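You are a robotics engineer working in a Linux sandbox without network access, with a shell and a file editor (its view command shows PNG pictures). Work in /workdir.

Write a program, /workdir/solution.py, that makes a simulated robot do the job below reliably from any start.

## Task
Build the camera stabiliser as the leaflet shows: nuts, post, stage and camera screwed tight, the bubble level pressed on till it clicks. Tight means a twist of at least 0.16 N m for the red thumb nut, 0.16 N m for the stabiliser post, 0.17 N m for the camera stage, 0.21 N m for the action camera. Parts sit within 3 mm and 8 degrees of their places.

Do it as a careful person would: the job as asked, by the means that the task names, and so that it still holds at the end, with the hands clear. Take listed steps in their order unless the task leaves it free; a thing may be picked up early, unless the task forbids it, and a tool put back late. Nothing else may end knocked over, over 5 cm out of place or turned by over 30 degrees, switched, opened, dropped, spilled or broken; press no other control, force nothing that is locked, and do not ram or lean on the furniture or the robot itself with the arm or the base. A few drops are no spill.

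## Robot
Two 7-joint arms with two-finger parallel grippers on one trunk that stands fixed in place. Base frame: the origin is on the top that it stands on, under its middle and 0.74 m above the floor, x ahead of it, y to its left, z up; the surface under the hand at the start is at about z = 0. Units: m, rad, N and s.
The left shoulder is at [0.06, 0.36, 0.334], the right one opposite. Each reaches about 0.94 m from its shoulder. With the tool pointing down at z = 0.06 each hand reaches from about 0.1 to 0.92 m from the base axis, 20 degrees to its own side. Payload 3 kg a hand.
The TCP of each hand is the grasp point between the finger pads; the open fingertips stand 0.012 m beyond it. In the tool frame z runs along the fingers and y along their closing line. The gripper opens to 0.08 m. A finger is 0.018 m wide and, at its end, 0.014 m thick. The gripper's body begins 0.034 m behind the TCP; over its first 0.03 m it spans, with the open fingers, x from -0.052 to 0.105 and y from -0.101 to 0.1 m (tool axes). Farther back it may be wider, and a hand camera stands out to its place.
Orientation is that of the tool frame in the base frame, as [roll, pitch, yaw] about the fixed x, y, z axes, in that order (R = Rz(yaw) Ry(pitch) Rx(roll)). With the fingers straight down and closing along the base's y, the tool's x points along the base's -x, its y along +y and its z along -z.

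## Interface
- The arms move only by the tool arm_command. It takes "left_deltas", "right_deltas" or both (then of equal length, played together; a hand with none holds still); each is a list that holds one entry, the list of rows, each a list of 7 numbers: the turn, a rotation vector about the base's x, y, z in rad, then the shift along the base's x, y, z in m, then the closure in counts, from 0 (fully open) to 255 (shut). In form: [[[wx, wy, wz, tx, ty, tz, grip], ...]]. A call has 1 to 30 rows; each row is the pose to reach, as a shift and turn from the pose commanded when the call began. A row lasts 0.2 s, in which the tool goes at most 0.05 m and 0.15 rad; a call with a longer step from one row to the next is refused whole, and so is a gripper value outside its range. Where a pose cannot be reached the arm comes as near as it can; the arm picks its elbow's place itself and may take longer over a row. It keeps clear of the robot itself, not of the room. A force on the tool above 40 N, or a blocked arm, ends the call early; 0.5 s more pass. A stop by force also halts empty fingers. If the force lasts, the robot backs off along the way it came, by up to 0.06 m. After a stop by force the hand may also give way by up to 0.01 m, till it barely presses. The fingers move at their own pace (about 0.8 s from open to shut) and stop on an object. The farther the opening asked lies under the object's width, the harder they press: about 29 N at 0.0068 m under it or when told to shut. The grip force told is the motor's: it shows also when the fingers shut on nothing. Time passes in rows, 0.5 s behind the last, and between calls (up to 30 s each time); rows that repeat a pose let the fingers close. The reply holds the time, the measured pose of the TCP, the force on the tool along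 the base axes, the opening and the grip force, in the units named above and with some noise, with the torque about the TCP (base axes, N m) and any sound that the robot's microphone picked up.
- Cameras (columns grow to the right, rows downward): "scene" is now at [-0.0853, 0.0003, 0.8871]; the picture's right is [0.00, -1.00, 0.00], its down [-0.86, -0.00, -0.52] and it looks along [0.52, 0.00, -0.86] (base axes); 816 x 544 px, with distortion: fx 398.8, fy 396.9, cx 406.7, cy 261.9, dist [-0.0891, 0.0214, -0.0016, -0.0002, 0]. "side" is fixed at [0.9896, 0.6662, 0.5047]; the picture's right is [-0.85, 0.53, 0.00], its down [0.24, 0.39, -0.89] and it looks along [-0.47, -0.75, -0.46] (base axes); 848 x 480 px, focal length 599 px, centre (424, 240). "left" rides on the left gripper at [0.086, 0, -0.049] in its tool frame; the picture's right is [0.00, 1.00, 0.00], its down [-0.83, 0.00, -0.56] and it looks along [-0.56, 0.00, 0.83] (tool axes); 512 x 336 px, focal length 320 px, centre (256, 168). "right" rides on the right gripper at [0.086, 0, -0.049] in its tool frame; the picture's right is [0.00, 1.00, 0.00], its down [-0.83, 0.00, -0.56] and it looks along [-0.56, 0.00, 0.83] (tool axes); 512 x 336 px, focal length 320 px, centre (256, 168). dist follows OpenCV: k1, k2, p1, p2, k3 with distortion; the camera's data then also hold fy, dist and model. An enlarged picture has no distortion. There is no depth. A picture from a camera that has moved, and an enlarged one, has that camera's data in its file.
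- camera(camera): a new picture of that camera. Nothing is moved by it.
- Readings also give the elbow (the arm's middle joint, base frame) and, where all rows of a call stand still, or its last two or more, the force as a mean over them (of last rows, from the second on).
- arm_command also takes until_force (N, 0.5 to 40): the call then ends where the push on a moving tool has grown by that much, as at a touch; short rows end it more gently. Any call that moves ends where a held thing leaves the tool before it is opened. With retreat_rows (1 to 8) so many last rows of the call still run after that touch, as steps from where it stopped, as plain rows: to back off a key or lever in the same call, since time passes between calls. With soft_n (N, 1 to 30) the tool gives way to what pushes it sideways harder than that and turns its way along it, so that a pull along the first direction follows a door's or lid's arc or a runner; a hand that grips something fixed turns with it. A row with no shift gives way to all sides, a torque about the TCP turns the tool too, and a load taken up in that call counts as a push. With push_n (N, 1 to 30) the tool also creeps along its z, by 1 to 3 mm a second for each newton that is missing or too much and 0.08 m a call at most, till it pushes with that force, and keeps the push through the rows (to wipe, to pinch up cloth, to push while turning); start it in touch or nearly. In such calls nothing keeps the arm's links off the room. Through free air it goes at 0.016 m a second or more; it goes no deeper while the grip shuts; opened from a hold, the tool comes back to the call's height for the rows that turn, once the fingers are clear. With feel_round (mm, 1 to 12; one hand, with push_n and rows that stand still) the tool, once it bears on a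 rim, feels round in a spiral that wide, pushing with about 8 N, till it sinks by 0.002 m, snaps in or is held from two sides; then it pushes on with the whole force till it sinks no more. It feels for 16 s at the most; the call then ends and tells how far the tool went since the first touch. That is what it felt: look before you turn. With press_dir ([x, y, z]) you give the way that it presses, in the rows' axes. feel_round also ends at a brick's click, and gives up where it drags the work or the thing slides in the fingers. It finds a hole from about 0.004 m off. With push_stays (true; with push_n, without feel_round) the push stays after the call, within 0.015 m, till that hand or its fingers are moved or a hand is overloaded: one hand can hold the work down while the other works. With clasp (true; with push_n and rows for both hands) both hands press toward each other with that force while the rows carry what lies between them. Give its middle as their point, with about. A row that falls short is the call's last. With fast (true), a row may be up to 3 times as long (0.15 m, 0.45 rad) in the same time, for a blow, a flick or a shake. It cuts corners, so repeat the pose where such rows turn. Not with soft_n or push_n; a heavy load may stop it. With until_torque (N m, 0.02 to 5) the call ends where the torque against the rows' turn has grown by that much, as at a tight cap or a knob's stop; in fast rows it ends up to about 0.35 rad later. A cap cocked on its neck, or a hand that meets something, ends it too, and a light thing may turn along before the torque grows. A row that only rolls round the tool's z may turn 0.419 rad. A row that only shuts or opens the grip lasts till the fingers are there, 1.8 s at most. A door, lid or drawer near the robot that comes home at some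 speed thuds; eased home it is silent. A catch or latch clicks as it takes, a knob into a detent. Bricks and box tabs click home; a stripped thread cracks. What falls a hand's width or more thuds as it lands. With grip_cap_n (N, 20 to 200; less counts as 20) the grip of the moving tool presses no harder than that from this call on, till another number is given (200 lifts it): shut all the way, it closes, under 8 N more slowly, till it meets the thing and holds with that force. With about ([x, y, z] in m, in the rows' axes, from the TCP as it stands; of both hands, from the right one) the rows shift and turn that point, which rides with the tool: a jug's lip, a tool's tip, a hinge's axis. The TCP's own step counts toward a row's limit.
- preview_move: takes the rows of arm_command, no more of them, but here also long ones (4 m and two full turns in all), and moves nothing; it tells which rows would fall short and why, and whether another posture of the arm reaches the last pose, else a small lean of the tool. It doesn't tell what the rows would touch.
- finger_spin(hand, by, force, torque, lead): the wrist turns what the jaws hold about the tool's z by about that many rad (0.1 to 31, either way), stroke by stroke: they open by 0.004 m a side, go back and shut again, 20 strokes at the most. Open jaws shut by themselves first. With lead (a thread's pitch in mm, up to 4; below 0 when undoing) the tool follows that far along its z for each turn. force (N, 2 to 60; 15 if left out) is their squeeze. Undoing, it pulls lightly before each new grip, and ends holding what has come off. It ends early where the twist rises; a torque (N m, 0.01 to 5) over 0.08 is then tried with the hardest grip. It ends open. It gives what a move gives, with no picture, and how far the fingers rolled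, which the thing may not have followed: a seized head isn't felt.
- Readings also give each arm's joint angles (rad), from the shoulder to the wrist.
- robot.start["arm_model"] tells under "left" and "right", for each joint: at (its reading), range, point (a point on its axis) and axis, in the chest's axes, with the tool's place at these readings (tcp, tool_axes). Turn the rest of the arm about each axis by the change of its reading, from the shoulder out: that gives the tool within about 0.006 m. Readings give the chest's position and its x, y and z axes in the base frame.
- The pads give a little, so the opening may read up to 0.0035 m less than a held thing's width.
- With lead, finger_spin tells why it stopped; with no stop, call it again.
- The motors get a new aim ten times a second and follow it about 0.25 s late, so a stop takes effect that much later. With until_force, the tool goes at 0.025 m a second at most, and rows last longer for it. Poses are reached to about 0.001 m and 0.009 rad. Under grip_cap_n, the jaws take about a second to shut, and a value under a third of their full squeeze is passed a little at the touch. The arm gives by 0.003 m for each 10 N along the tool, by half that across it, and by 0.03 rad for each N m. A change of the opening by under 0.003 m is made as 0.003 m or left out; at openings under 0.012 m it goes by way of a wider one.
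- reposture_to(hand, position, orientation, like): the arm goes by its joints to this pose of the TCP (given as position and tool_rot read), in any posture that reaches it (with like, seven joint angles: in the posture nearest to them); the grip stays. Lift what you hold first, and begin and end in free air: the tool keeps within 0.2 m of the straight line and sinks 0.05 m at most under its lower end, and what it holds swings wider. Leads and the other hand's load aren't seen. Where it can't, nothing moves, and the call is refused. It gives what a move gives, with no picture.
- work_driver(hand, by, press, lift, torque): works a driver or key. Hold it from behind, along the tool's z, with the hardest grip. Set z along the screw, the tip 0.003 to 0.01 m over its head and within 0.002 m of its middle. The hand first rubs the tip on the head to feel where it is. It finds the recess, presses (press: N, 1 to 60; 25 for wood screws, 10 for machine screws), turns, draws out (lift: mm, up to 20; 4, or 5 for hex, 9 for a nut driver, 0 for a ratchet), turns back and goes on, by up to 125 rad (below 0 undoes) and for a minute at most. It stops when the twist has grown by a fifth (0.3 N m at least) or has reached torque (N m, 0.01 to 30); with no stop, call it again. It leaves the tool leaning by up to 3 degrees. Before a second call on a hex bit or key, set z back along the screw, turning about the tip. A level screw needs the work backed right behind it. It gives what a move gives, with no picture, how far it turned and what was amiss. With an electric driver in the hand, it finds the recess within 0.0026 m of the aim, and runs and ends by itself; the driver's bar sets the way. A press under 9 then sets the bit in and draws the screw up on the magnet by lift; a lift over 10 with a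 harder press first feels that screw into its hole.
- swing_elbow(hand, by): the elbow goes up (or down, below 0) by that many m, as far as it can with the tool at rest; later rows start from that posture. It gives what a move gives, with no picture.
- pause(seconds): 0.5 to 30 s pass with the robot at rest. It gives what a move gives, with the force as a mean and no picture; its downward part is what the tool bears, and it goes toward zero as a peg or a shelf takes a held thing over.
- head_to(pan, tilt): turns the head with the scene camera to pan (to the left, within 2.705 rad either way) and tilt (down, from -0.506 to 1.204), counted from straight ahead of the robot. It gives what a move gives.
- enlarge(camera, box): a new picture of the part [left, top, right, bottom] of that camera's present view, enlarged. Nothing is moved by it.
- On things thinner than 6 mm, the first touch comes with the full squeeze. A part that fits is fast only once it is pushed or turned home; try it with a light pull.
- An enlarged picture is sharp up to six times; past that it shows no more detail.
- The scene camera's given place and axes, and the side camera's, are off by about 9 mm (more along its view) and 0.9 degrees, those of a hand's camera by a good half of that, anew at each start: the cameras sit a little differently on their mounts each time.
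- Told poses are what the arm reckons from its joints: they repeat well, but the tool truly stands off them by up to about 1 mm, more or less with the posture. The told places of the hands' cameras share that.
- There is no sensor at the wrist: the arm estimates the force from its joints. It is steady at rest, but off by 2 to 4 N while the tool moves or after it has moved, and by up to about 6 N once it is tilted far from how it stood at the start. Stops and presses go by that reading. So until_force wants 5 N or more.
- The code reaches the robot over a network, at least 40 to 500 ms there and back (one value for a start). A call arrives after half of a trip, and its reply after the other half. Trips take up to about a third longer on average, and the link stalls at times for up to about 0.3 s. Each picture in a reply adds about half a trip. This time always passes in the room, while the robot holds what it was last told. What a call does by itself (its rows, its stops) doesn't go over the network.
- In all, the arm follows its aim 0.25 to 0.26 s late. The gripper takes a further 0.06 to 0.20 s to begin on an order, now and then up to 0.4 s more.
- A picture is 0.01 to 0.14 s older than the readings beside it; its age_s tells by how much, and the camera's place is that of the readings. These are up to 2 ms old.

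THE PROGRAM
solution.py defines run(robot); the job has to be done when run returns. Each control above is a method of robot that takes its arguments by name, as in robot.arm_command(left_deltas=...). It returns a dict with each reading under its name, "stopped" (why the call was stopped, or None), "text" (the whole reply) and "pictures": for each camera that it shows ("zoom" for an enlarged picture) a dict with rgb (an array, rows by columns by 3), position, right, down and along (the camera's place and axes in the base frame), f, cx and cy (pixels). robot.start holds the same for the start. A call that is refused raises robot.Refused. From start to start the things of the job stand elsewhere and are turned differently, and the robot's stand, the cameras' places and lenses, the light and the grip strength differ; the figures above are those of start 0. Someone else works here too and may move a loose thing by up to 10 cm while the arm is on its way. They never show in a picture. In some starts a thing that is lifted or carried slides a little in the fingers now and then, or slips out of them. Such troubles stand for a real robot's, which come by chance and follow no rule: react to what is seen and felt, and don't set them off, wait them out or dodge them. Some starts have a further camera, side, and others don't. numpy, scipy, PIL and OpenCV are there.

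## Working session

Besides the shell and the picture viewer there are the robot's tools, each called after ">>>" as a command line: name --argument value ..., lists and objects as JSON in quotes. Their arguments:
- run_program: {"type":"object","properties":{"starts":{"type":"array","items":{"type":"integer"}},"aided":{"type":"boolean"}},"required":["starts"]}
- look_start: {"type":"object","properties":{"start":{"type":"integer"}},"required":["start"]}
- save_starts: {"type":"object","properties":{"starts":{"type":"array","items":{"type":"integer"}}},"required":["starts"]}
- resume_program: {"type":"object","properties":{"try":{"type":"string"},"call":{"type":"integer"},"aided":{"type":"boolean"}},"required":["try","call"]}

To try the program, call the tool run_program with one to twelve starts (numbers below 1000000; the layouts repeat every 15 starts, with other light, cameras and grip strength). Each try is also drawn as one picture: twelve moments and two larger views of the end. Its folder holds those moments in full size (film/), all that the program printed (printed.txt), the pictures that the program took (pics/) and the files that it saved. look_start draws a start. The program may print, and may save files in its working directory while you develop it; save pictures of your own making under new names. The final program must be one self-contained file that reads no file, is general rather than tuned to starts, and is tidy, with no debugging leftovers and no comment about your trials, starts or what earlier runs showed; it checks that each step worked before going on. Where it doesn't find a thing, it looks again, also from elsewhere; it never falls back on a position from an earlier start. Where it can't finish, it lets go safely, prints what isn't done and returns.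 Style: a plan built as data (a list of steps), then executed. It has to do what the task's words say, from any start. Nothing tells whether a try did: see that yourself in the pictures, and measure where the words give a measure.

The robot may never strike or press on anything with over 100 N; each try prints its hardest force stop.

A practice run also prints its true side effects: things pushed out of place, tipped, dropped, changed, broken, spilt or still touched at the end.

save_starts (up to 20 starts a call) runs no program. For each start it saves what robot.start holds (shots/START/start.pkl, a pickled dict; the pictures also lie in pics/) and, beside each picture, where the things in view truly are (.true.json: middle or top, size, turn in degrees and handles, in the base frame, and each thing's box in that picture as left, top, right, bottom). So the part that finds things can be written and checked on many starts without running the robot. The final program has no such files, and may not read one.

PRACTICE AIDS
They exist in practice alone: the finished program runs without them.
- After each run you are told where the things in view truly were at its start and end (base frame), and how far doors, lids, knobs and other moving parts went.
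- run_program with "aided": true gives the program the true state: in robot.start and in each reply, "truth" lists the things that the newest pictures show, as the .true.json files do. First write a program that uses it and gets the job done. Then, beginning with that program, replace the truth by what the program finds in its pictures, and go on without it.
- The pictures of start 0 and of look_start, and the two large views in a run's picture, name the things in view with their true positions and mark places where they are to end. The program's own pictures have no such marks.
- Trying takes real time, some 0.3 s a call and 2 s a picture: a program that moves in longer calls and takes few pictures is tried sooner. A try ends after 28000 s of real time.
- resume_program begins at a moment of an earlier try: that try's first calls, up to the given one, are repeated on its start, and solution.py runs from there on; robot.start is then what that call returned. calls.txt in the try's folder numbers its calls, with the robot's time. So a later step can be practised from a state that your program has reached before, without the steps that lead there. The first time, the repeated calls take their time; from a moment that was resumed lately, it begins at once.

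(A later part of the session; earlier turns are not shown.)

```bash
cd /workdir; wc -l src/*.py; cat src/a_geometry.py src/b_parts.py
```

```text
  218 src/a_geometry.py
  166 src/b_parts.py
  403 src/c_vision.py
  299 src/d_arm.py
  103 src/e_grasps.py
  814 src/f_job.py
 2003 total
"""Builds the camera stabiliser from the loose parts on the bench.

The head camera finds the parts, the hand cameras measure them against edge models, and every
move is first played through on a model of the arm and the bench. PLAN lists the steps.
Lengths are in metres, except in the drawings of the parts, which are in millimetres.
"""
from collections import Counter
from contextlib import contextmanager, suppress
from copy import copy
from dataclasses import dataclass
from functools import cached_property, lru_cache
from itertools import islice, product, takewhile

import cv2
import numpy as np
from scipy.spatial.transform import Rotation

MM = 0.001
DEG = np.pi / 180
X, Y, Z = np.eye(3)


class Failed(Exception):
    """A step did not work."""


class OutOfReach(Failed):
    """An arm has no free way to where it should go."""


# ---------------------------------------------------------------------------- geometry

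def norm(v):
    return np.sqrt((v * v).sum(-1))


def unit(v):
    return v / np.maximum(norm(v), 1e-12)[..., None]


def turn(vector):
    return cv2.Rodrigues(np.asarray(vector, float))[0]


def turn_vector(R):
    return Rotation.from_matrix(R).as_rotvec()


def angle_between(a, b):
    return np.arccos(np.clip(a @ b, -1, 1))


def wrapped(angle, period=2 * np.pi):
    return (angle + period / 2) % period - period / 2


def swing(a, b):
    """The shortest turn that takes direction a to direction b, as a vector."""
    axis = np.cross(a, b)
    return angle_between(a, b) * (unit(axis) if norm(axis) > 1e-9 else X)


class Pose:
    def __init__(self, p=(0, 0, 0), R=np.eye(3)):
        self.p, self.R = np.array(p, float), np.array(R, float)

    def __call__(self, points):
        return np.asarray(points) @ self.R.T + self.p

    def __matmul__(self, other):
        return Pose(self(other.p), self.R @ other.R)

    def local(self, points):
        return (points - self.p) @ self.R

    def inverse(self):
        return Pose(-self.p @ self.R, self.R.T)

    def shifted(self, by):
        return Pose(self.p + by, self.R)

    def turned(self, vector, about=None):
        about = self.p if about is None else about
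        R = turn(vector)
        return Pose(about + R @ (self.p - about), R @ self.R)

    @property
    def axis(self):
        return self.R[:, 2]

    @property
    def yaw(self):
        return np.arctan2(self.R[1, 0], self.R[0, 0])

    @property
    def tilt(self):
        return angle_between(self.axis, Z)


def upright(p, yaw=0.0):
    return Pose(p, turn(Z * yaw))


class Solid:
    """A prism along z with rounded corners, and perhaps a bore and chamfers."""

    def __init__(self, colour, half, z, corner=0.3, bore=0, chamfer=0, at=(0, 0, 0), R=np.eye(3),
                 rims=(True, True), keep_off=0):
        self.colour, self.rims, self.keep_off = colour, rims, keep_off * MM
        self.half = np.array([*half, (z[1] - z[0]) / 2]) * MM
        self.corner, self.bore, self.chamfer = corner * MM, bore * MM, chamfer * MM
        self.pose = Pose(np.array(at) * MM, R) @ Pose(Z * (z[0] + z[1]) / 2 * MM)
        self.radius = np.hypot(norm(self.half[:2] - self.corner) + self.corner, self.half[2])

    def distance(self, points):
        Q = np.abs(self.pose.local(points))
        u, v = Q[..., 0] - self.half[0] + self.corner, Q[..., 1] - self.half[1] + self.corner
        side = np.hypot(np.maximum(u, 0), np.maximum(v, 0)) + np.minimum(np.maximum(u, v), 0) - self.corner
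        if self.bore:
            side = np.maximum(side, self.bore - np.hypot(Q[..., 0], Q[..., 1]))
        end = Q[..., 2] - self.half[2]
        plain = np.hypot(np.maximum(side, 0), np.maximum(end, 0)) + np.minimum(np.maximum(side, end), 0)
        return np.maximum(plain, (side + end + self.chamfer) * 0.707)

    def blocks(self, points, eye):
        """Which points this solid hides from the eye."""
        start = self.pose.local(points)
        ray = self.pose.local(eye) - start + 1e-12
        a, b = (-self.half - start) / ray, (self.half - start) / ray
        near, far = np.maximum(np.minimum(a, b).max(1), 0), np.minimum(np.maximum(a, b).min(1), 1)
        hit = far > near
        if hit.any():
            t = near[hit, None] + (far - near)[hit, None] * np.linspace(0.02, 0.98, 12)
            samples = points[hit, None] + t[..., None] * (eye - points[hit])[:, None]
            hit[hit] = (self.distance(samples) < -0.1 * MM).any(1)
        return hit

    def ring(self, core, radius, z, step):
        """Points and tangents round a rectangle grown by a radius."""
        angles = np.concatenate([(k + np.linspace(0, 1, 16)) * np.pi / 2 for k in range(5)])
        signs = np.repeat([(1, 1), (-1, 1), (-1, -1), (1, -1), (1, 1)], 16, axis=0)
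        line = (signs * core + radius * np.c_[np.cos(angles), np.sin(angles)])[:65]
        along = np.r_[0, np.cumsum(norm(np.diff(line, axis=0)))]
        count = max(8, int(along[-1] / step))
        t = (np.arange(count) + 0.5) / count * along[-1]
        here, ahead = (np.c_[np.interp(s, along, line[:, 0]), np.interp(s, along, line[:, 1]), z + 0 * t]
                       for s in (t - 1e-5, t + 1e-5))
        return here, unit(ahead - here)

    def creases(self, step):
        core, c = self.half[:2] - self.corner, self.chamfer
        for sign, shown in zip((-1, 1), self.rims):
            for inset, drop in {(c, 0), (0, c)} if shown else ():
                z = sign * (self.half[2] - drop)
                yield self.ring(core, self.corner - inset, z, step)
                if self.bore:
                    yield self.ring(np.zeros(2), self.bore + inset, z, step)

    def grazed(self, eye, axis, length, step):
        """The lines along one axis where sight from the eye grazes the rounded corners."""
        i, j = (axis + 1) % 3, (axis + 2) % 3
        count = max(2, int(2 * length / step))
        core = self.half - self.corner
        for a, b in product((1, -1), repeat=2):
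            centre = np.array([a * core[i], b * core[j]])
            away = eye[[i, j]] - centre
            for sign in (1, -1):
                angle = np.arctan2(away[1], away[0]) + sign * np.arccos(min(1, self.corner / norm(away)))
                out = np.array([np.cos(angle), np.sin(angle)])
                if min(out * (a, b)) >= 0:
                    points = np.zeros((count, 3))
                    points[:, axis] = ((np.arange(count) + 0.5) / count * 2 - 1) * length
                    points[:, [i, j]] = centre + self.corner * out
                    yield points, np.tile(np.eye(3)[axis], (count, 1))

    def silhouettes(self, eye, step):
        return self.grazed(eye, 2, self.half[2] - self.chamfer, step)

    @lru_cache(maxsize=None)
    def fixed_lines(self, step):
        return list(self.creases(step))

    def lines(self, eye, step):
        """Points and tangents of all edges that may show from the eye."""
        found = [*self.fixed_lines(step), *self.silhouettes(self.pose.local(eye), step)]
        return [(self.pose(points), tangents @ self.pose.R.T) for points, tangents in found]

    @lru_cache(maxsize=None)
    def skin(self, step):
        """Points spread over the surface, and their normals."""
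        axes = [np.linspace(-h, h, int(2 * h / step) + 3) for h in self.half]
        points = np.array(list(product(*axes)))
        points = self.pose(points[(np.abs(points) > self.half - 1e-9).any(1)] * 1.01)
        for _ in range(3):
            depth = self.distance(points)
            normals = unit(np.column_stack([self.distance(points + 1e-6 * e) - depth for e in np.eye(3)]))
            points = points - depth[:, None] * normals
        return points, normals


class Pillow(Solid):
    """A box that is rounded on all its edges."""

    def distance(self, points):
        Q = np.abs(self.pose.local(points)) - self.half + self.corner
        return norm(np.maximum(Q, 0)) + np.minimum(Q.max(-1), 0) - self.corner

    def creases(self, step):
        return ()

    def silhouettes(self, eye, step):
        return [line for k in range(3) for line in self.grazed(eye, k, self.half[k] - self.corner, step)]


def tube(colour, radius, z, **details):
    return Solid(colour, (radius, radius), z, corner=radius, **details)


# ---------------------------------------------------------------------------- the things

@dataclass(eq=False)
class Grip:
    """Where a part can be pinched, in its own frame. Round parts need no closing axis."""
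    at: tuple
    width: float
    axis: np.ndarray = None
    tilt: tuple = (0, 1)      # tilts of the tool against the part's axis at which it can be mounted
    floor: float = 1.2        # how far over the part's base the fingertips stay


@dataclass(eq=False)
class Kind:
    """A sort of thing. It is spotted by the colour of its first solid."""
    name: str
    solids: list
    rests: tuple = (Z,)       # its directions that can point up where it lies
    grips: tuple = ()
    count: int = 1
    round: bool = True
    reversible: bool = False
    ready: tuple = (Z,)       # those rests from which it can be taken and mounted
    steady: float = 30        # degrees from which it falls back onto its base
    droop: float = 0          # degrees by which its weight tips it on its pin

    def __post_init__(self):
        self.hull = np.vstack([s.skin(max(s.radius / 4, 3 * MM))[0] for s in self.solids])
        self.centre = (self.hull.min(0) + self.hull.max(0)) / 2
        self.radius = norm(self.hull - self.centre).max()
        self.height = self.hull[:, 2].max()


def washer(name, colour, radius, height, bore, chamfer, count, rests=(Z,)):
    return Kind(name, [tube(colour, radius, (0, height), bore=bore, chamfer=chamfer)], rests,
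                [Grip((0, 0, height / 2), 2 * radius)], count, reversible=True, ready=(Z, -Z))


TOP, BOTTOM, NEITHER = (False, True), (True, False), (False, False)
FACING_FRONT = turn(X * 90 * DEG)

LARGE = washer("large counterweight", "steel", 23, 10, 4.6, 1, 4, (Z, X))
SMALL = washer("small counterweight", "brass", 18, 9, 4.6, 1, 2, (Z, X))
RING = washer("bearing ring", "brass", 15, 8, 7.5, 0.5, 1, (Z, X))
COLLAR = washer("top collar", "steel", 13, 11, 7.5, 0.5, 1, (Z, X))
NUT = Kind("red thumb nut", [
    tube("red", 14, (4, 14), bore=4.25, chamfer=0.6),
    tube("red", 9, (0, 4.6), bore=4.25, chamfer=0.5, rims=BOTTOM),
], (Z, X, -Z), [Grip((0, 0, 9), 28, floor=3.5)], count=2)
LEVEL = Kind("bubble level", [
    tube("dark", 11, (0, 14), chamfer=1),
    tube("green", 9, (13, 14.3), rims=TOP),
], (Z, X, -Z), [Grip((0, 0, 7), 22, floor=3)])
STAGE = Kind("camera stage", [
    tube("dark", 24, (12, 22), chamfer=1),
    tube("dark", 13.75, (0, 12.5), rims=BOTTOM),
    tube("steel", 20, (21, 22.3), rims=TOP),
    tube("steel", 3.1, (22, 28), chamfer=0.8),
], (Z, X, unit(X - 0.85 * Z), unit(X + 0.85 * Z), unit(0.3 * X - Z)), [Grip((0, 0, 17), 48)], steady=25)
POST = Kind("stabiliser post", [
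    tube("dark", 10.25, (13.5, 109.5), rims=NEITHER),
    tube("steel", 11, (0, 14)),
    tube("steel", 11, (109, 116), chamfer=0.5),
    tube("steel", 7, (115, 155.5), chamfer=1.75, rims=TOP),
    tube("steel", 3.9, (154, 165), chamfer=1, rims=TOP),
], (Z, X), [Grip((0, 0, 146), 14), Grip((0, 0, 85), 20.5, tilt=None)], steady=3)
CAMERA = Kind("action camera", [
    Pillow("orange", (30, 17), (0, 44), corner=5.25),
    tube("steel", 3.9, (43, 50.5), chamfer=0.6, rims=TOP),
    Solid("dark", (24, 15), (0, 1.4), at=(0, 17.4, 22), R=FACING_FRONT, rims=BOTTOM),
    tube("dark", 12.3, (0, 7), at=(12.1, -17, 25.6), R=FACING_FRONT),
    Solid("dark", (9, 7), (-1, 0.2), at=(-15, -17, 26.8), R=FACING_FRONT, rims=TOP),
    tube("dark", 3.3, (-0.2, 1), rims=BOTTOM),
    tube("red", 4, (43, 45), at=(-20, 0, 0), rims=TOP, keep_off=4),
], (Z, *(unit(Y + slope * X) for slope in (0.25, 0.5, 0.8)), -Y, X, -X, -Z),
    [Grip((0, 0, 30), 60, X), Grip((-14, 0, 24), 34.5, Y, None), Grip((16, 0, 22), 44, Z, None)],
    round=False, steady=11)
HANDLE = Kind("gimbal handle", [
    tube("blue", 16, (0, 20), bore=7.5, chamfer=0.6),
    Solid("steel", (4, 20.5), (8, 16), at=(0, -35.5, 0)),
    tube("steel", 4.25, (-3, 16.5), at=(0, -56, 0), rims=TOP),
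    tube("dark", 12.25, (-60, -2), chamfer=3.25, at=(0, -56, 0)),
], (Z, X, -X, unit(Y - Z)), [Grip((0, 0, 13), 32), Grip((0, -56, -25), 24.5, Y, (55, 96)),
                             Grip((0, -33, 12), 9.5, Z, None)], round=False, ready=(X, -X), steady=15, droop=3.5)
STUD_SPACING = 72
FOOT = Kind("stabiliser foot", [
    Solid("dark", (100, 29), (2.4, 11.1), corner=12.5),
    Solid("dark", (85, 20), (0, 4), corner=6, rims=NEITHER),
    tube("steel", 3.9, (11, 23.5), chamfer=1.2, rims=TOP),
    *[solid for x in (-STUD_SPACING, STUD_SPACING) for solid in (
        tube("dark", 3.7, (11, 36), at=(x, 0, 0), rims=NEITHER),
        tube("steel", 3.9, (35, 53.8), chamfer=1.2, at=(x, 0, 0), rims=TOP))],
], round=False)
PEG = Kind("wooden peg", [tube("wood", 14, (0, 62)), tube("wood", 7, (61, 78), chamfer=1, rims=TOP)])
PIN = Kind("pin that the post stood on", [tube("steel", 4, (0, 12))])
MAT = Kind("mat", [
    Solid("mat", (345, 155), (10, 12), rims=TOP),
    Solid("wood", (350, 160), (0, 11)),
], round=False)
LEAFLET = Kind("leaflet", [
    Solid("paper", (210, 152), (-3, 0), at=(0, 76, 133), R=turn(X * 60 * DEG), rims=TOP),
], round=False)
FINGER = Kind("finger", [
    Solid("dark", (9.7, 8), (-8, 12.7), at=(0, 7.5, 0)),
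    Solid("dark", (11, 13), (-34, -8), at=(0, 12.5, 0)),
], round=False)
PARTS = (POST, CAMERA, HANDLE, STAGE, LARGE, SMALL, NUT, RING, COLLAR, LEVEL)
MAT_HEIGHT = 12 * MM


class Thing:
    def __init__(self, kind, pose, score=0.0):
        self.kind, self.pose, self.score = kind, pose, score

    @property
    def centre(self):
        return self.pose(self.kind.centre)

    @property
    def hull(self):
        return self.pose(self.kind.hull)

    @property
    def top(self):
        return self.pose.p[2] + (self.kind.hull @ self.pose.R[2]).max()

    def moved(self, motion):
        return Thing(self.kind, motion @ self.pose, self.score)

    def distance(self, points):
        points = self.pose.local(points)
        return np.min([s.distance(points) - s.keep_off for s in self.kind.solids], axis=0)

    def blocks(self, points, eye):
        middle = points.mean(0)
        sight, off = eye - middle, self.centre - middle
        miss = norm(off - sight * np.clip(off @ sight / (sight @ sight), 0, 1))
        if miss > self.kind.radius + norm(points - middle).max():
            return np.zeros(len(points), bool)
        points, eye = self.pose.local(points), self.pose.local(eye)
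        return np.any([s.blocks(points, eye) for s in self.kind.solids], axis=0)

    def outline(self, eye, step):
        """Points and tangents of the edges that the thing itself leaves in sight."""
        lines = [line for s in self.kind.solids for line in s.lines(self.pose.local(eye), step)]
        points, tangents = self.pose(np.vstack([p for p, _ in lines])), np.vstack([t for _, t in lines])
        seen = ~self.blocks(points, eye)
        return points[seen], tangents[seen] @ self.pose.R.T

    def face(self, eye):
        """Points on the surface that is turned to the eye, and the index of their colour."""
        points, colours = [], []
        for solid in self.kind.solids:
            skin, normals = solid.skin(max(self.kind.radius / 6, 3 * MM))
            facing = (normals * unit(self.pose.local(eye) - skin)).sum(1) > 0.3
            points.append(self.pose(skin[facing] - normals[facing] * 0.05 * MM))
            colours += [list(COLOURS).index(solid.colour)] * facing.sum()
        points = np.vstack(points)
        seen = ~self.blocks(points, eye)
        return points[seen], np.array(colours, int)[seen]


def hidden(points, eye, things):
    return np.any([np.zeros(len(points), bool)] + [t.blocks(points, eye) for t in things if len(points)], axis=0)
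```

```bash
cd /workdir; cat src/c_vision.py
```

```text
# ---------------------------------------------------------------------------- vision

ANY = (-1e3, -999, 999, 1e3)
COLOURS = {  # hue, saturation and value, each rising, level and falling, with the mat as reference
    "dark": (ANY, ANY, (-1, 0, 0.28, 0.40)),
    "steel": (ANY, (-1, 0, 0.14, 0.24), (0.18, 0.28, 9, 10)),
    "brass": ((36, 40, 85, 95), (0.26, 0.40, 9, 10), (0.12, 0.22, 9, 10)),
    "dull brass": ((30, 34, 85, 95), (0.62, 0.72, 9, 10), (0.12, 0.22, 9, 10)),
    "glint": ((50, 60, 100, 125), (0.12, 0.19, 9, 10), (0.70, 0.85, 9, 10)),
    "red": ((-25, -15, 11, 17), (0.40, 0.55, 9, 10), (0.08, 0.15, 9, 10)),
    "orange": ((9, 15, 27, 33), (0.48, 0.60, 9, 10), (0.10, 0.18, 9, 10)),
    "green": ((62, 72, 125, 140), (0.35, 0.50, 9, 10), (0.12, 0.25, 9, 10)),
    "blue": ((180, 195, 240, 255), (0.35, 0.50, 9, 10), (0.06, 0.12, 9, 10)),
    "wood": ((24, 30, 42, 47), (0.30, 0.40, 0.65, 0.78), (0.12, 0.22, 9, 10)),
    "paper": (ANY, (-1, 0, 0.16, 0.24), (0.50, 0.65, 9, 10)),
    "mat": ((38, 44, 62, 75), (0.10, 0.17, 0.29, 0.36), (0.25, 0.40, 0.8, 1.0)),
}
MAT_COLOUR = np.array([0.57, 0.55, 0.44])
DIRECTIONS = 8
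PLAUSIBLE, CLEAR, SURE = 0.18, 0.38, 0.48  # scores of likeness
HAIR, CLOSE, WIDE = 1.2 * MM, 4 * MM, 18 * MM  # margins to obstacles


def grid(xs, ys, z):
    return np.array(list(product(np.arange(*xs), np.arange(*ys), [z])))


def camera_pose(picture):
    axes = np.column_stack([picture["right"], picture["down"], picture["along"]])
    return Pose(picture["position"], Rotation.from_matrix(axes).as_matrix())


class View:
    """A picture, with its camera's pose corrected by the mount's error."""

    def __init__(self, picture, mount, mat_colour):
        self.told = camera_pose(picture)
        self.pose, self.mat_colour = self.told @ mount, mat_colour
        self.in_the_way = []
        self.f, self.centre = picture["f"], np.array([picture["cx"], picture["cy"]]) - 0.5
        self.rgb = cv2.GaussianBlur(picture["rgb"].astype("f4"), (0, 0), 0.9)
        self.tones = np.sqrt(self.rgb * 255 + 400)
        self.size = np.array(self.rgb.shape[1::-1])

    @property
    def eye(self):
        return self.pose.p

    def project(self, points, pose=None):
        Q = (pose or self.pose).local(points)
        return self.centre + self.f * Q[..., :2] / np.maximum(Q[..., 2:], 1e-3)

    def shows(self, pixels, margin=3):
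        return ((pixels > margin) & (pixels < self.size - 1 - margin)).all(-1)

    def scale(self, point):
        """Metres to a pixel."""
        return norm(point - self.eye) / self.f

    def on_plane(self, pixels, z):
        rays = np.insert((pixels - self.centre) / self.f, 2, 1, axis=-1) @ self.pose.R.T
        return self.eye + rays * (z - self.eye[2]) / rays[..., 2:]

    def colour_at(self, points):
        pixels = self.project(points)
        u, v = pixels[self.shows(pixels)].round().astype(int).T
        return np.median(self.rgb[v, u], axis=0)

    def middle_of(self, colour, points):
        """The pixel in the middle of those points that have a colour."""
        pixels = self.project(points)
        pixels = pixels[self.shows(pixels)]
        u, v = pixels.round().astype(int).T
        return np.average(pixels, axis=0, weights=self.colour_map(colour)[v, u] + 1e-3)

    @cached_property
    def colour_maps(self):
        hsv = cv2.cvtColor(self.rgb * (MAT_COLOUR / self.mat_colour).astype("f4"), cv2.COLOR_RGB2HSV)
        channels = (hsv[..., 0] + 60) % 360 - 60, hsv[..., 1], hsv[..., 2]
        maps = {name: np.prod([np.minimum((c - a) / (b - a), (e - c) / (e - d)).clip(0, 1)
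                               for c, (a, b, d, e) in zip(channels, ranges)], axis=0)
                for name, ranges in COLOURS.items()}
        maps["brass"] = np.max([maps["brass"], maps["dull brass"], maps["glint"]], axis=0)
        return np.array(list(maps.values()))

    def colour_map(self, colour):
        return self.colour_maps[list(COLOURS).index(colour)]

    def only(self, colour):
        """This view with nothing in it but the patches of one colour."""
        view = copy(self)
        view.tones = cv2.merge([cv2.GaussianBlur(self.colour_map(colour), (0, 0), 1.5) * 60 + 1000] * 3)
        return view

    @cached_property
    def edge_maps(self):
        """For each direction of an edge, how clearly one runs near each pixel."""
        gx, gy = (cv2.Sobel(self.tones, cv2.CV_32F, *d, scale=1 / 8) for d in ((1, 0), (0, 1)))
        xx, xy, yy = (gx * gx).sum(2), (gx * gy).sum(2), (gy * gy).sum(2)
        energy = xx + yy + 1e-6
        strength = energy / (energy + 30)
        maps = []
        for angle in np.arange(DIRECTIONS) * np.pi / DIRECTIONS:
            c, s = float(np.cos(angle)), float(np.sin(angle))
            aligned = (s * s * xx - 2 * s * c * xy + c * c * yy) / energy
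            maps.append(cv2.GaussianBlur(strength * aligned ** 4, (0, 0), 1.0))
        return np.array(maps)

    def tangents(self, points, directions):
        pixels = self.project(points)
        return pixels, unit(self.project(points + 1e-4 * directions) - pixels)

    def edges_near(self, points, directions, reach):
        """The picture's edges across from the model's: their pixels, normals and weights."""
        pixels, along = self.tangents(points, directions)
        across = along[:, ::-1] * (1, -1)
        span = max(2.0, reach / self.scale(points.mean(0)))
        offsets = np.arange(-np.ceil(span) - 2, np.ceil(span) + 3)
        grid = (pixels[:, None, None] + offsets[:, None, None] * across[:, None, None]
                + np.array([[-1.5], [0], [1.5]]) * along[:, None, None])
        profile = cv2.remap(self.tones, grid.reshape(len(points), -1, 2).astype("f4"), None, cv2.INTER_LINEAR,
                            borderMode=cv2.BORDER_REPLICATE).reshape(len(points), -1, 3, 3).mean(2)
        slope = norm(profile[:, 2:] - profile[:, :-2]) / 2
        before, here, after, offsets = slope[:, :-2], slope[:, 1:-1], slope[:, 2:], offsets[2:-2]
        peaks = (here >= after) & (here > before)
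        best = np.arange(len(points)), np.argmax(peaks * np.sqrt(here) * np.exp(-0.7 * (offsets / span) ** 2), 1)
        light = profile[best[0][:, None], best[1][:, None] + np.arange(5)] ** 4  # a lens blurs light, not tones
        a, b, c = np.log(1 + norm(light[:, 2:] - light[:, :-2])).T
        shift = offsets[best[1]] + np.clip((a - c) / 2 / np.minimum(a - 2 * b + c, -1e-6), -1.2, 1.2)
        return pixels + shift[:, None] * across, across, np.clip((here[best] - 1) / 5, 0, 1) * peaks.any(1)

    def in_sight(self, points, others):
        return self.shows(self.project(points)) & ~hidden(points, self.eye, [*others, *self.in_the_way])


def spacing(kind):
    return max(1.5 * MM, kind.radius / 40)


def fit(things, views, reaches, give, others=(), mount=False, about=None):
    """Moves the things as one, so that their edges meet those in the pictures.

    `reaches` are the search widths in mm, pass by pass. `give` is how far the present pose may
    be off: along x, y, z in mm and round them in degrees, about the middle or a given point. With
    `mount`, the error of the camera's mount is found as well, given to the views and returned.
    """
    give = np.r_[give, [10, 10, 10, 1, 1, 1] * mount] * np.tile(np.repeat([MM, DEG], 3), 1 + mount)
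    middle = np.mean([t.centre for t in things], axis=0) if about is None else about
    error, moved = views[0].told.inverse() @ views[0].pose, np.zeros(len(give))
    for reach in reaches:
        found = []
        for view, thing in product(views, things):
            points, tangents = thing.outline(view.eye, spacing(thing.kind))
            seen = view.in_sight(points, [t for t in (*things, *others) if t is not thing])
            if seen.any():
                found.append((view, points[seen], *view.edges_near(points[seen], tangents[seen], reach * MM)))
        if not found:
            break

        def changes(x):
            x = x * give
            motion = Pose().turned(x[3:6], middle).shifted(x[:3])
            return motion, error @ Pose(x[6:9], turn(x[9:])) if mount else None

        def misses(x):
            motion, fixed = changes(x)
            return np.concatenate([((view.project(motion(points), fixed and view.told @ fixed) - pixels) * across)
                                   .sum(1) * view.scale(middle) / MM for view, points, pixels, across, _ in found])

        x = np.zeros(len(give))
        miss, trust = misses(x), np.concatenate([f[-1] for f in found])
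        J = np.column_stack([(misses(1e-3 * e) - miss) / 1e-3 for e in np.eye(len(x))])
        for share in (0.6, 0.6, 0.3, 0.3, 0.3):
            weights = trust / (1 + ((miss + J @ x) / (share * reach)) ** 2) / reach
            x = -np.linalg.solve(J.T @ (J * weights[:, None]) + np.eye(len(x)), J.T @ (weights * miss) + moved)
        motion, fixed = changes(x)
        middle, moved = motion(middle), moved + x
        for thing in things:
            thing.pose = motion @ thing.pose
        if mount:
            error = fixed
            for view in views:
                view.pose = view.told @ error
    return error


def likeness(things, views, others=(), enough=np.inf):
    """From 0 to 1: how well the things' edges and colours agree with the pictures.

    It is lowered if most of their outline is out of sight, unless `enough` points of it show.
    """
    edges, colours, total = [], [], 0
    for view, thing in product(views, things):
        hiding = [t for t in (*things, *others) if t is not thing]
        points, tangents = thing.outline(view.eye, spacing(thing.kind))
        seen = view.in_sight(points, hiding)
        total += len(points)
        if seen.any():
            slack = max(0.4 * MM, 0.9 * view.scale(thing.centre), thing.kind.radius / 150)
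            pixels, _, trust = view.edges_near(points[seen], tangents[seen], 1.5 * slack)
            miss = norm(pixels - view.project(points[seen])) * view.scale(thing.centre)
            edges.extend(trust * np.exp(-(miss / slack) ** 2))
            points, colour = thing.face(view.eye)
            seen = view.in_sight(points, hiding)
            u, v = view.project(points[seen]).round().astype(int).T
            colours.extend(view.colour_maps[colour[seen], v, u])
    if not edges or not colours:
        return 0.0
    return np.mean(edges) * (0.2 + 0.8 * np.mean(colours)) * min(1, len(edges) / min(total / 1.5, enough))


def slide(view, thing, others, window):
    """Shifts the thing to where the picture looks most like it, and scores it there."""
    points, tangents = thing.outline(view.eye, max(2.5 * MM, thing.kind.radius / 25))
    seen = ~hidden(points, view.eye, others)
    pixels, along = view.tangents(points[seen], tangents[seen])
    direction = np.round(np.arctan2(along[:, 1], along[:, 0]) / np.pi * DIRECTIONS).astype(int) % DIRECTIONS
    skin, colour = thing.face(view.eye)
    shown = ~hidden(skin, view.eye, others)
    if min(seen.mean(), shown.mean()) < 0.3:
        return
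    span = int(window / view.scale(thing.centre))
    shifts = np.array(list(product(np.arange(-span, span + 1, 1 if span < 12 else 2), repeat=2)))

    def mean(maps, layer, at):
        u, v = (np.clip(at[:, k, None].round().astype(int) + shifts[:, k], 0, view.size[k] - 1) for k in (0, 1))
        return maps[layer[:, None], v, u].mean(0)

    scores = (mean(view.edge_maps, direction, pixels)
              * (0.1 + mean(view.colour_maps, colour[shown], view.project(skin[shown]))))
    target = view.on_plane(view.project(thing.centre) + shifts[scores.argmax()], thing.centre[2])
    thing.pose, thing.score = thing.pose.shifted(target - thing.centre), scores.max()


def blobs(view, kind, region):
    """Pixels where the picture has a patch of the kind's colour and size, the clearest first."""
    solid = kind.solids[0]
    size = np.sort(solid.half)[1] / view.scale(view.on_plane(view.size / 2, 0))
    shrink = max(1.0, size / 6)
    colours = {solid.colour, "steel" if kind is STAGE else "green" if kind is LEVEL else solid.colour}

    def blurred(image, by):
        image = cv2.resize(image, None, fx=1 / shrink, fy=1 / shrink, interpolation=cv2.INTER_AREA)
        return cv2.GaussianBlur(image, (0, 0), by * size / shrink)

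    ground = cv2.medianBlur(view.tones.clip(0, 255).astype("u1"), 2 * min(int(3 * size), 100) + 1)
    stands_out = (norm(view.tones - ground) / 20).clip(0.2, 1)
    match = np.max([view.colour_map(c) for c in colours], axis=0) * stands_out
    enclosed = np.sort([blurred(edges, 1.0) for edges in view.edge_maps], axis=0)[:5].mean(0)
    match = (blurred(match, 0.7) - blurred(match, 1.8)) * enclosed / (enclosed + 0.02)
    v, u = np.nonzero((match == cv2.dilate(match, np.ones((5, 5)))) & (match > 0.02))
    pixels = ((np.c_[u, v] + 0.5) * shrink - 0.5)[np.argsort(-match[v, u])]
    return pixels[region(view.on_plane(pixels, MAT_HEIGHT + min(kind.height / 2, 0.03)))]


class Bench:
    """What is known to stand on the bench."""

    def __init__(self):
        self.clear()

    def clear(self):
        self.mat, self.fixtures, self.built, self.loose = None, [], [], []

    @property
    def things(self):
        return [t for t in (self.mat, *self.fixtures, *self.built, *self.loose) if t]

    def outside(self, points):
        """How far points lie beyond the mat's edge, seen from above."""
        return (np.abs(self.mat.pose.local(points)[..., :2]) - MAT.solids[1].half[:2]).max(-1)

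    def in_area(self, points):
        """Whether points lie on or near the mat, and not behind the leaflet."""
        inside = self.outside(points) < 0.16
        for leaflet in self.fixtures[:1]:
            local = leaflet.pose.local(points)
            inside &= (local[..., 1] < 0.01) | (np.abs(local[..., 0]) > LEAFLET.solids[0].half[0])
        return inside

    @property
    def foot(self):
        return self.built[0]

    def move_work(self, pose):
        """Puts the foot there, with all that is built on it."""
        foot = self.foot.pose
        motion = Pose().turned(Z * (pose.yaw - foot.yaw), foot.p).shifted(pose.p - foot.p)
        for thing in self.built:
            thing.pose = motion @ thing.pose

    @contextmanager
    def without(self, thing):
        things = self.loose if thing in self.loose else self.built
        index = things.index(thing)
        things.remove(thing)
        try:
            yield
        finally:
            things.insert(index, thing)

    def apart_from(self, *things):
        return [t for t in self.things if t not in things]

    def is_clear(self, spheres, margin, close_to=()):
        """Whether spheres keep a margin; near some things, and then the ground, a hair is enough."""
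        centres, radii = spheres[:, :3], spheres[:, 3]
        if (centres[:, 2] - radii).min() < (HAIR if close_to else margin):
            return False
        things, grown = self.things, radii[:, None] + margin
        middles = np.array([thing.centre for thing in things])
        apart = norm(middles - middles.clip((centres - grown).min(0), (centres + grown).max(0)))
        for thing in (thing for thing, distance in zip(things, apart) if distance < thing.kind.radius):
            needed = radii + (HAIR if close_to and thing in (self.mat, *close_to) else margin)
            near = (norm(centres - thing.centre) < thing.kind.radius + needed) & (centres[:, 2] < thing.top + needed)
            if near.any() and (thing.distance(centres[near]) < needed[near]).any():
                return False
        return True

    def intrusion(self, spheres):
        """How far spheres reach into the clutter that may lie to the left and right of the mat."""
        beyond = np.abs(self.mat.pose.local(spheres[:, :3])[:, 0]) - MAT.solids[1].half[0] - 0.05
        return max(0.0, (np.minimum(beyond, 0.1 - spheres[:, 2]) + spheres[:, 3]).max())

    def height_over_ground(self, kind, pose):
        points = pose(kind.hull)
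        on_mat = self.outside(points) < 0 if self.mat else kind is not MAT
        return (points[:, 2] - MAT_HEIGHT * on_mat).min()

    def rest(self, view, kind, pose):
        """The pose, moved along the line of sight till the thing lies on the ground."""
        for _ in range(3):
            sight = view.eye - pose(kind.centre)
            pose = pose.shifted(-sight / sight[2] * self.height_over_ground(kind, pose))
        return pose

    def attitudes(self, kind, place):
        """The orientations in which a kind can lie at a place; upright comes first."""
        if kind in (MAT, LEAFLET):
            return [turn(Z * (90 + a) * DEG) for a in range(-15, 16, 3)]
        found, step = [], 22.5 if kind.round and kind.radius < 0.05 else 15
        for up in kind.rests:
            yaws = [0] if kind.round and abs(up[2]) == 1 else np.arange(0, 180 if kind.reversible else 360, step)
            found += [turn(Z * yaw * DEG) @ turn(swing(up, Z)) for yaw in yaws]
        if kind.round and abs(self.outside(place)) < kind.radius + 0.008:
            beyond = self.mat.pose.local(place)[:2]
            near = np.abs(beyond) > MAT.solids[1].half[:2] - kind.radius - 0.008
            for out in {(near[0], 0), (0, near[1]), tuple(near)} - {(0, 0)}:
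                axis = np.cross(Z, self.mat.pose.R[:, :2] @ unit(np.sign(beyond) * out))
                found += [turn(axis * a * DEG) @ turn(swing(up, Z))
                          for a in (14, 26, 38, 50) for up in kind.rests if abs(up[2]) == 1]
        return found

    def candidates(self, view, kind, pixel, others, only_upright=False):
        """The likeliest ways for a kind to lie at a pixel, fitted and scored."""
        anchor = kind.solids[0]
        place = view.on_plane(pixel, MAT_HEIGHT + anchor.pose.p[2])
        window = np.clip(anchor.half.max() - 0.4 * np.median(anchor.half), 0.009, 0.07)
        found = []
        for R in self.attitudes(kind, place)[:1 if only_upright else None]:
            found.append(Thing(kind, self.rest(view, kind, Pose(place - R @ anchor.pose.p, R))))
            slide(view, found[-1], others, window)
        found = sorted(found, key=lambda t: -t.score)[:8 if kind in (HANDLE, CAMERA) else 4]
        for thing in found:
            standing = thing.pose.tilt < DEG
            lean = 0 if standing and (kind.round or kind.radius > 0.1) else 6
            coarse = max(1, kind.radius / 0.06)
            if window > 0.03:
                slide(view, thing, others, window / 2)
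            for reaches in ((4 * coarse, 3 * coarse), (2 * coarse, 1.5)):
                thing.pose = self.rest(view, kind, thing.pose)
                fit([thing], [view], reaches, (10, 10, 0, lean, lean, 10), others)
            thing.score = likeness([thing], [view], others) * (1 if standing else 0.92)
        return sorted(found, key=lambda t: -t.score)

    def recognise(self, views, wanted, region, known, expected=()):
        """Finds up to the wanted number of each kind, apart from the known things."""
        found = []
        for big, (only_upright, needed) in product((True, False), ((True, CLEAR), (False, PLAUSIBLE))):
            others, guesses = [*known, *found], []
            lacking = {k: n - sum(t.kind is k for t in found) for k, n in wanted.items()
                       if (k.radius > 0.035) == big and (k.round or not only_upright)}
            for view, kind in product(views, lacking):
                hints = [view.project(t.pose(kind.solids[0].pose.p)) for t in expected if t.kind is kind]
                pixels = np.vstack([*hints, blobs(view, kind, region)])
                pixels = pixels[~hidden(view.on_plane(pixels, 0.015), view.eye, others)]
                for pixel in pixels[:lacking[kind] + (16 if only_upright else 5 if big else 10)] if lacking[kind] else ():
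                    if big and any(t.kind is kind and t.score > SURE for t, _ in guesses):
                        break
                    guesses.append((self.candidates(view, kind, pixel, others, only_upright)[0], view))
            accepted = []
            for guess, view in sorted(guesses, key=lambda g: -g[0].score):
                points = guess.pose(guess.kind.hull)
                taken = hidden(points + 0.2 * (points - view.eye), view.eye, accepted).mean() > 0.6
                clash = any((t.distance(points) < -2 * MM).mean() > 0.04 or norm(t.centre - guess.centre) < 0.01
                            for t in (*others, *accepted) if t.kind is not MAT)
                if guess.score > needed and lacking[guess.kind] and region(guess.centre) and not (taken or clash):
                    accepted.append(guess)
                    lacking[guess.kind] -= 1
            found += accepted
        return found
```

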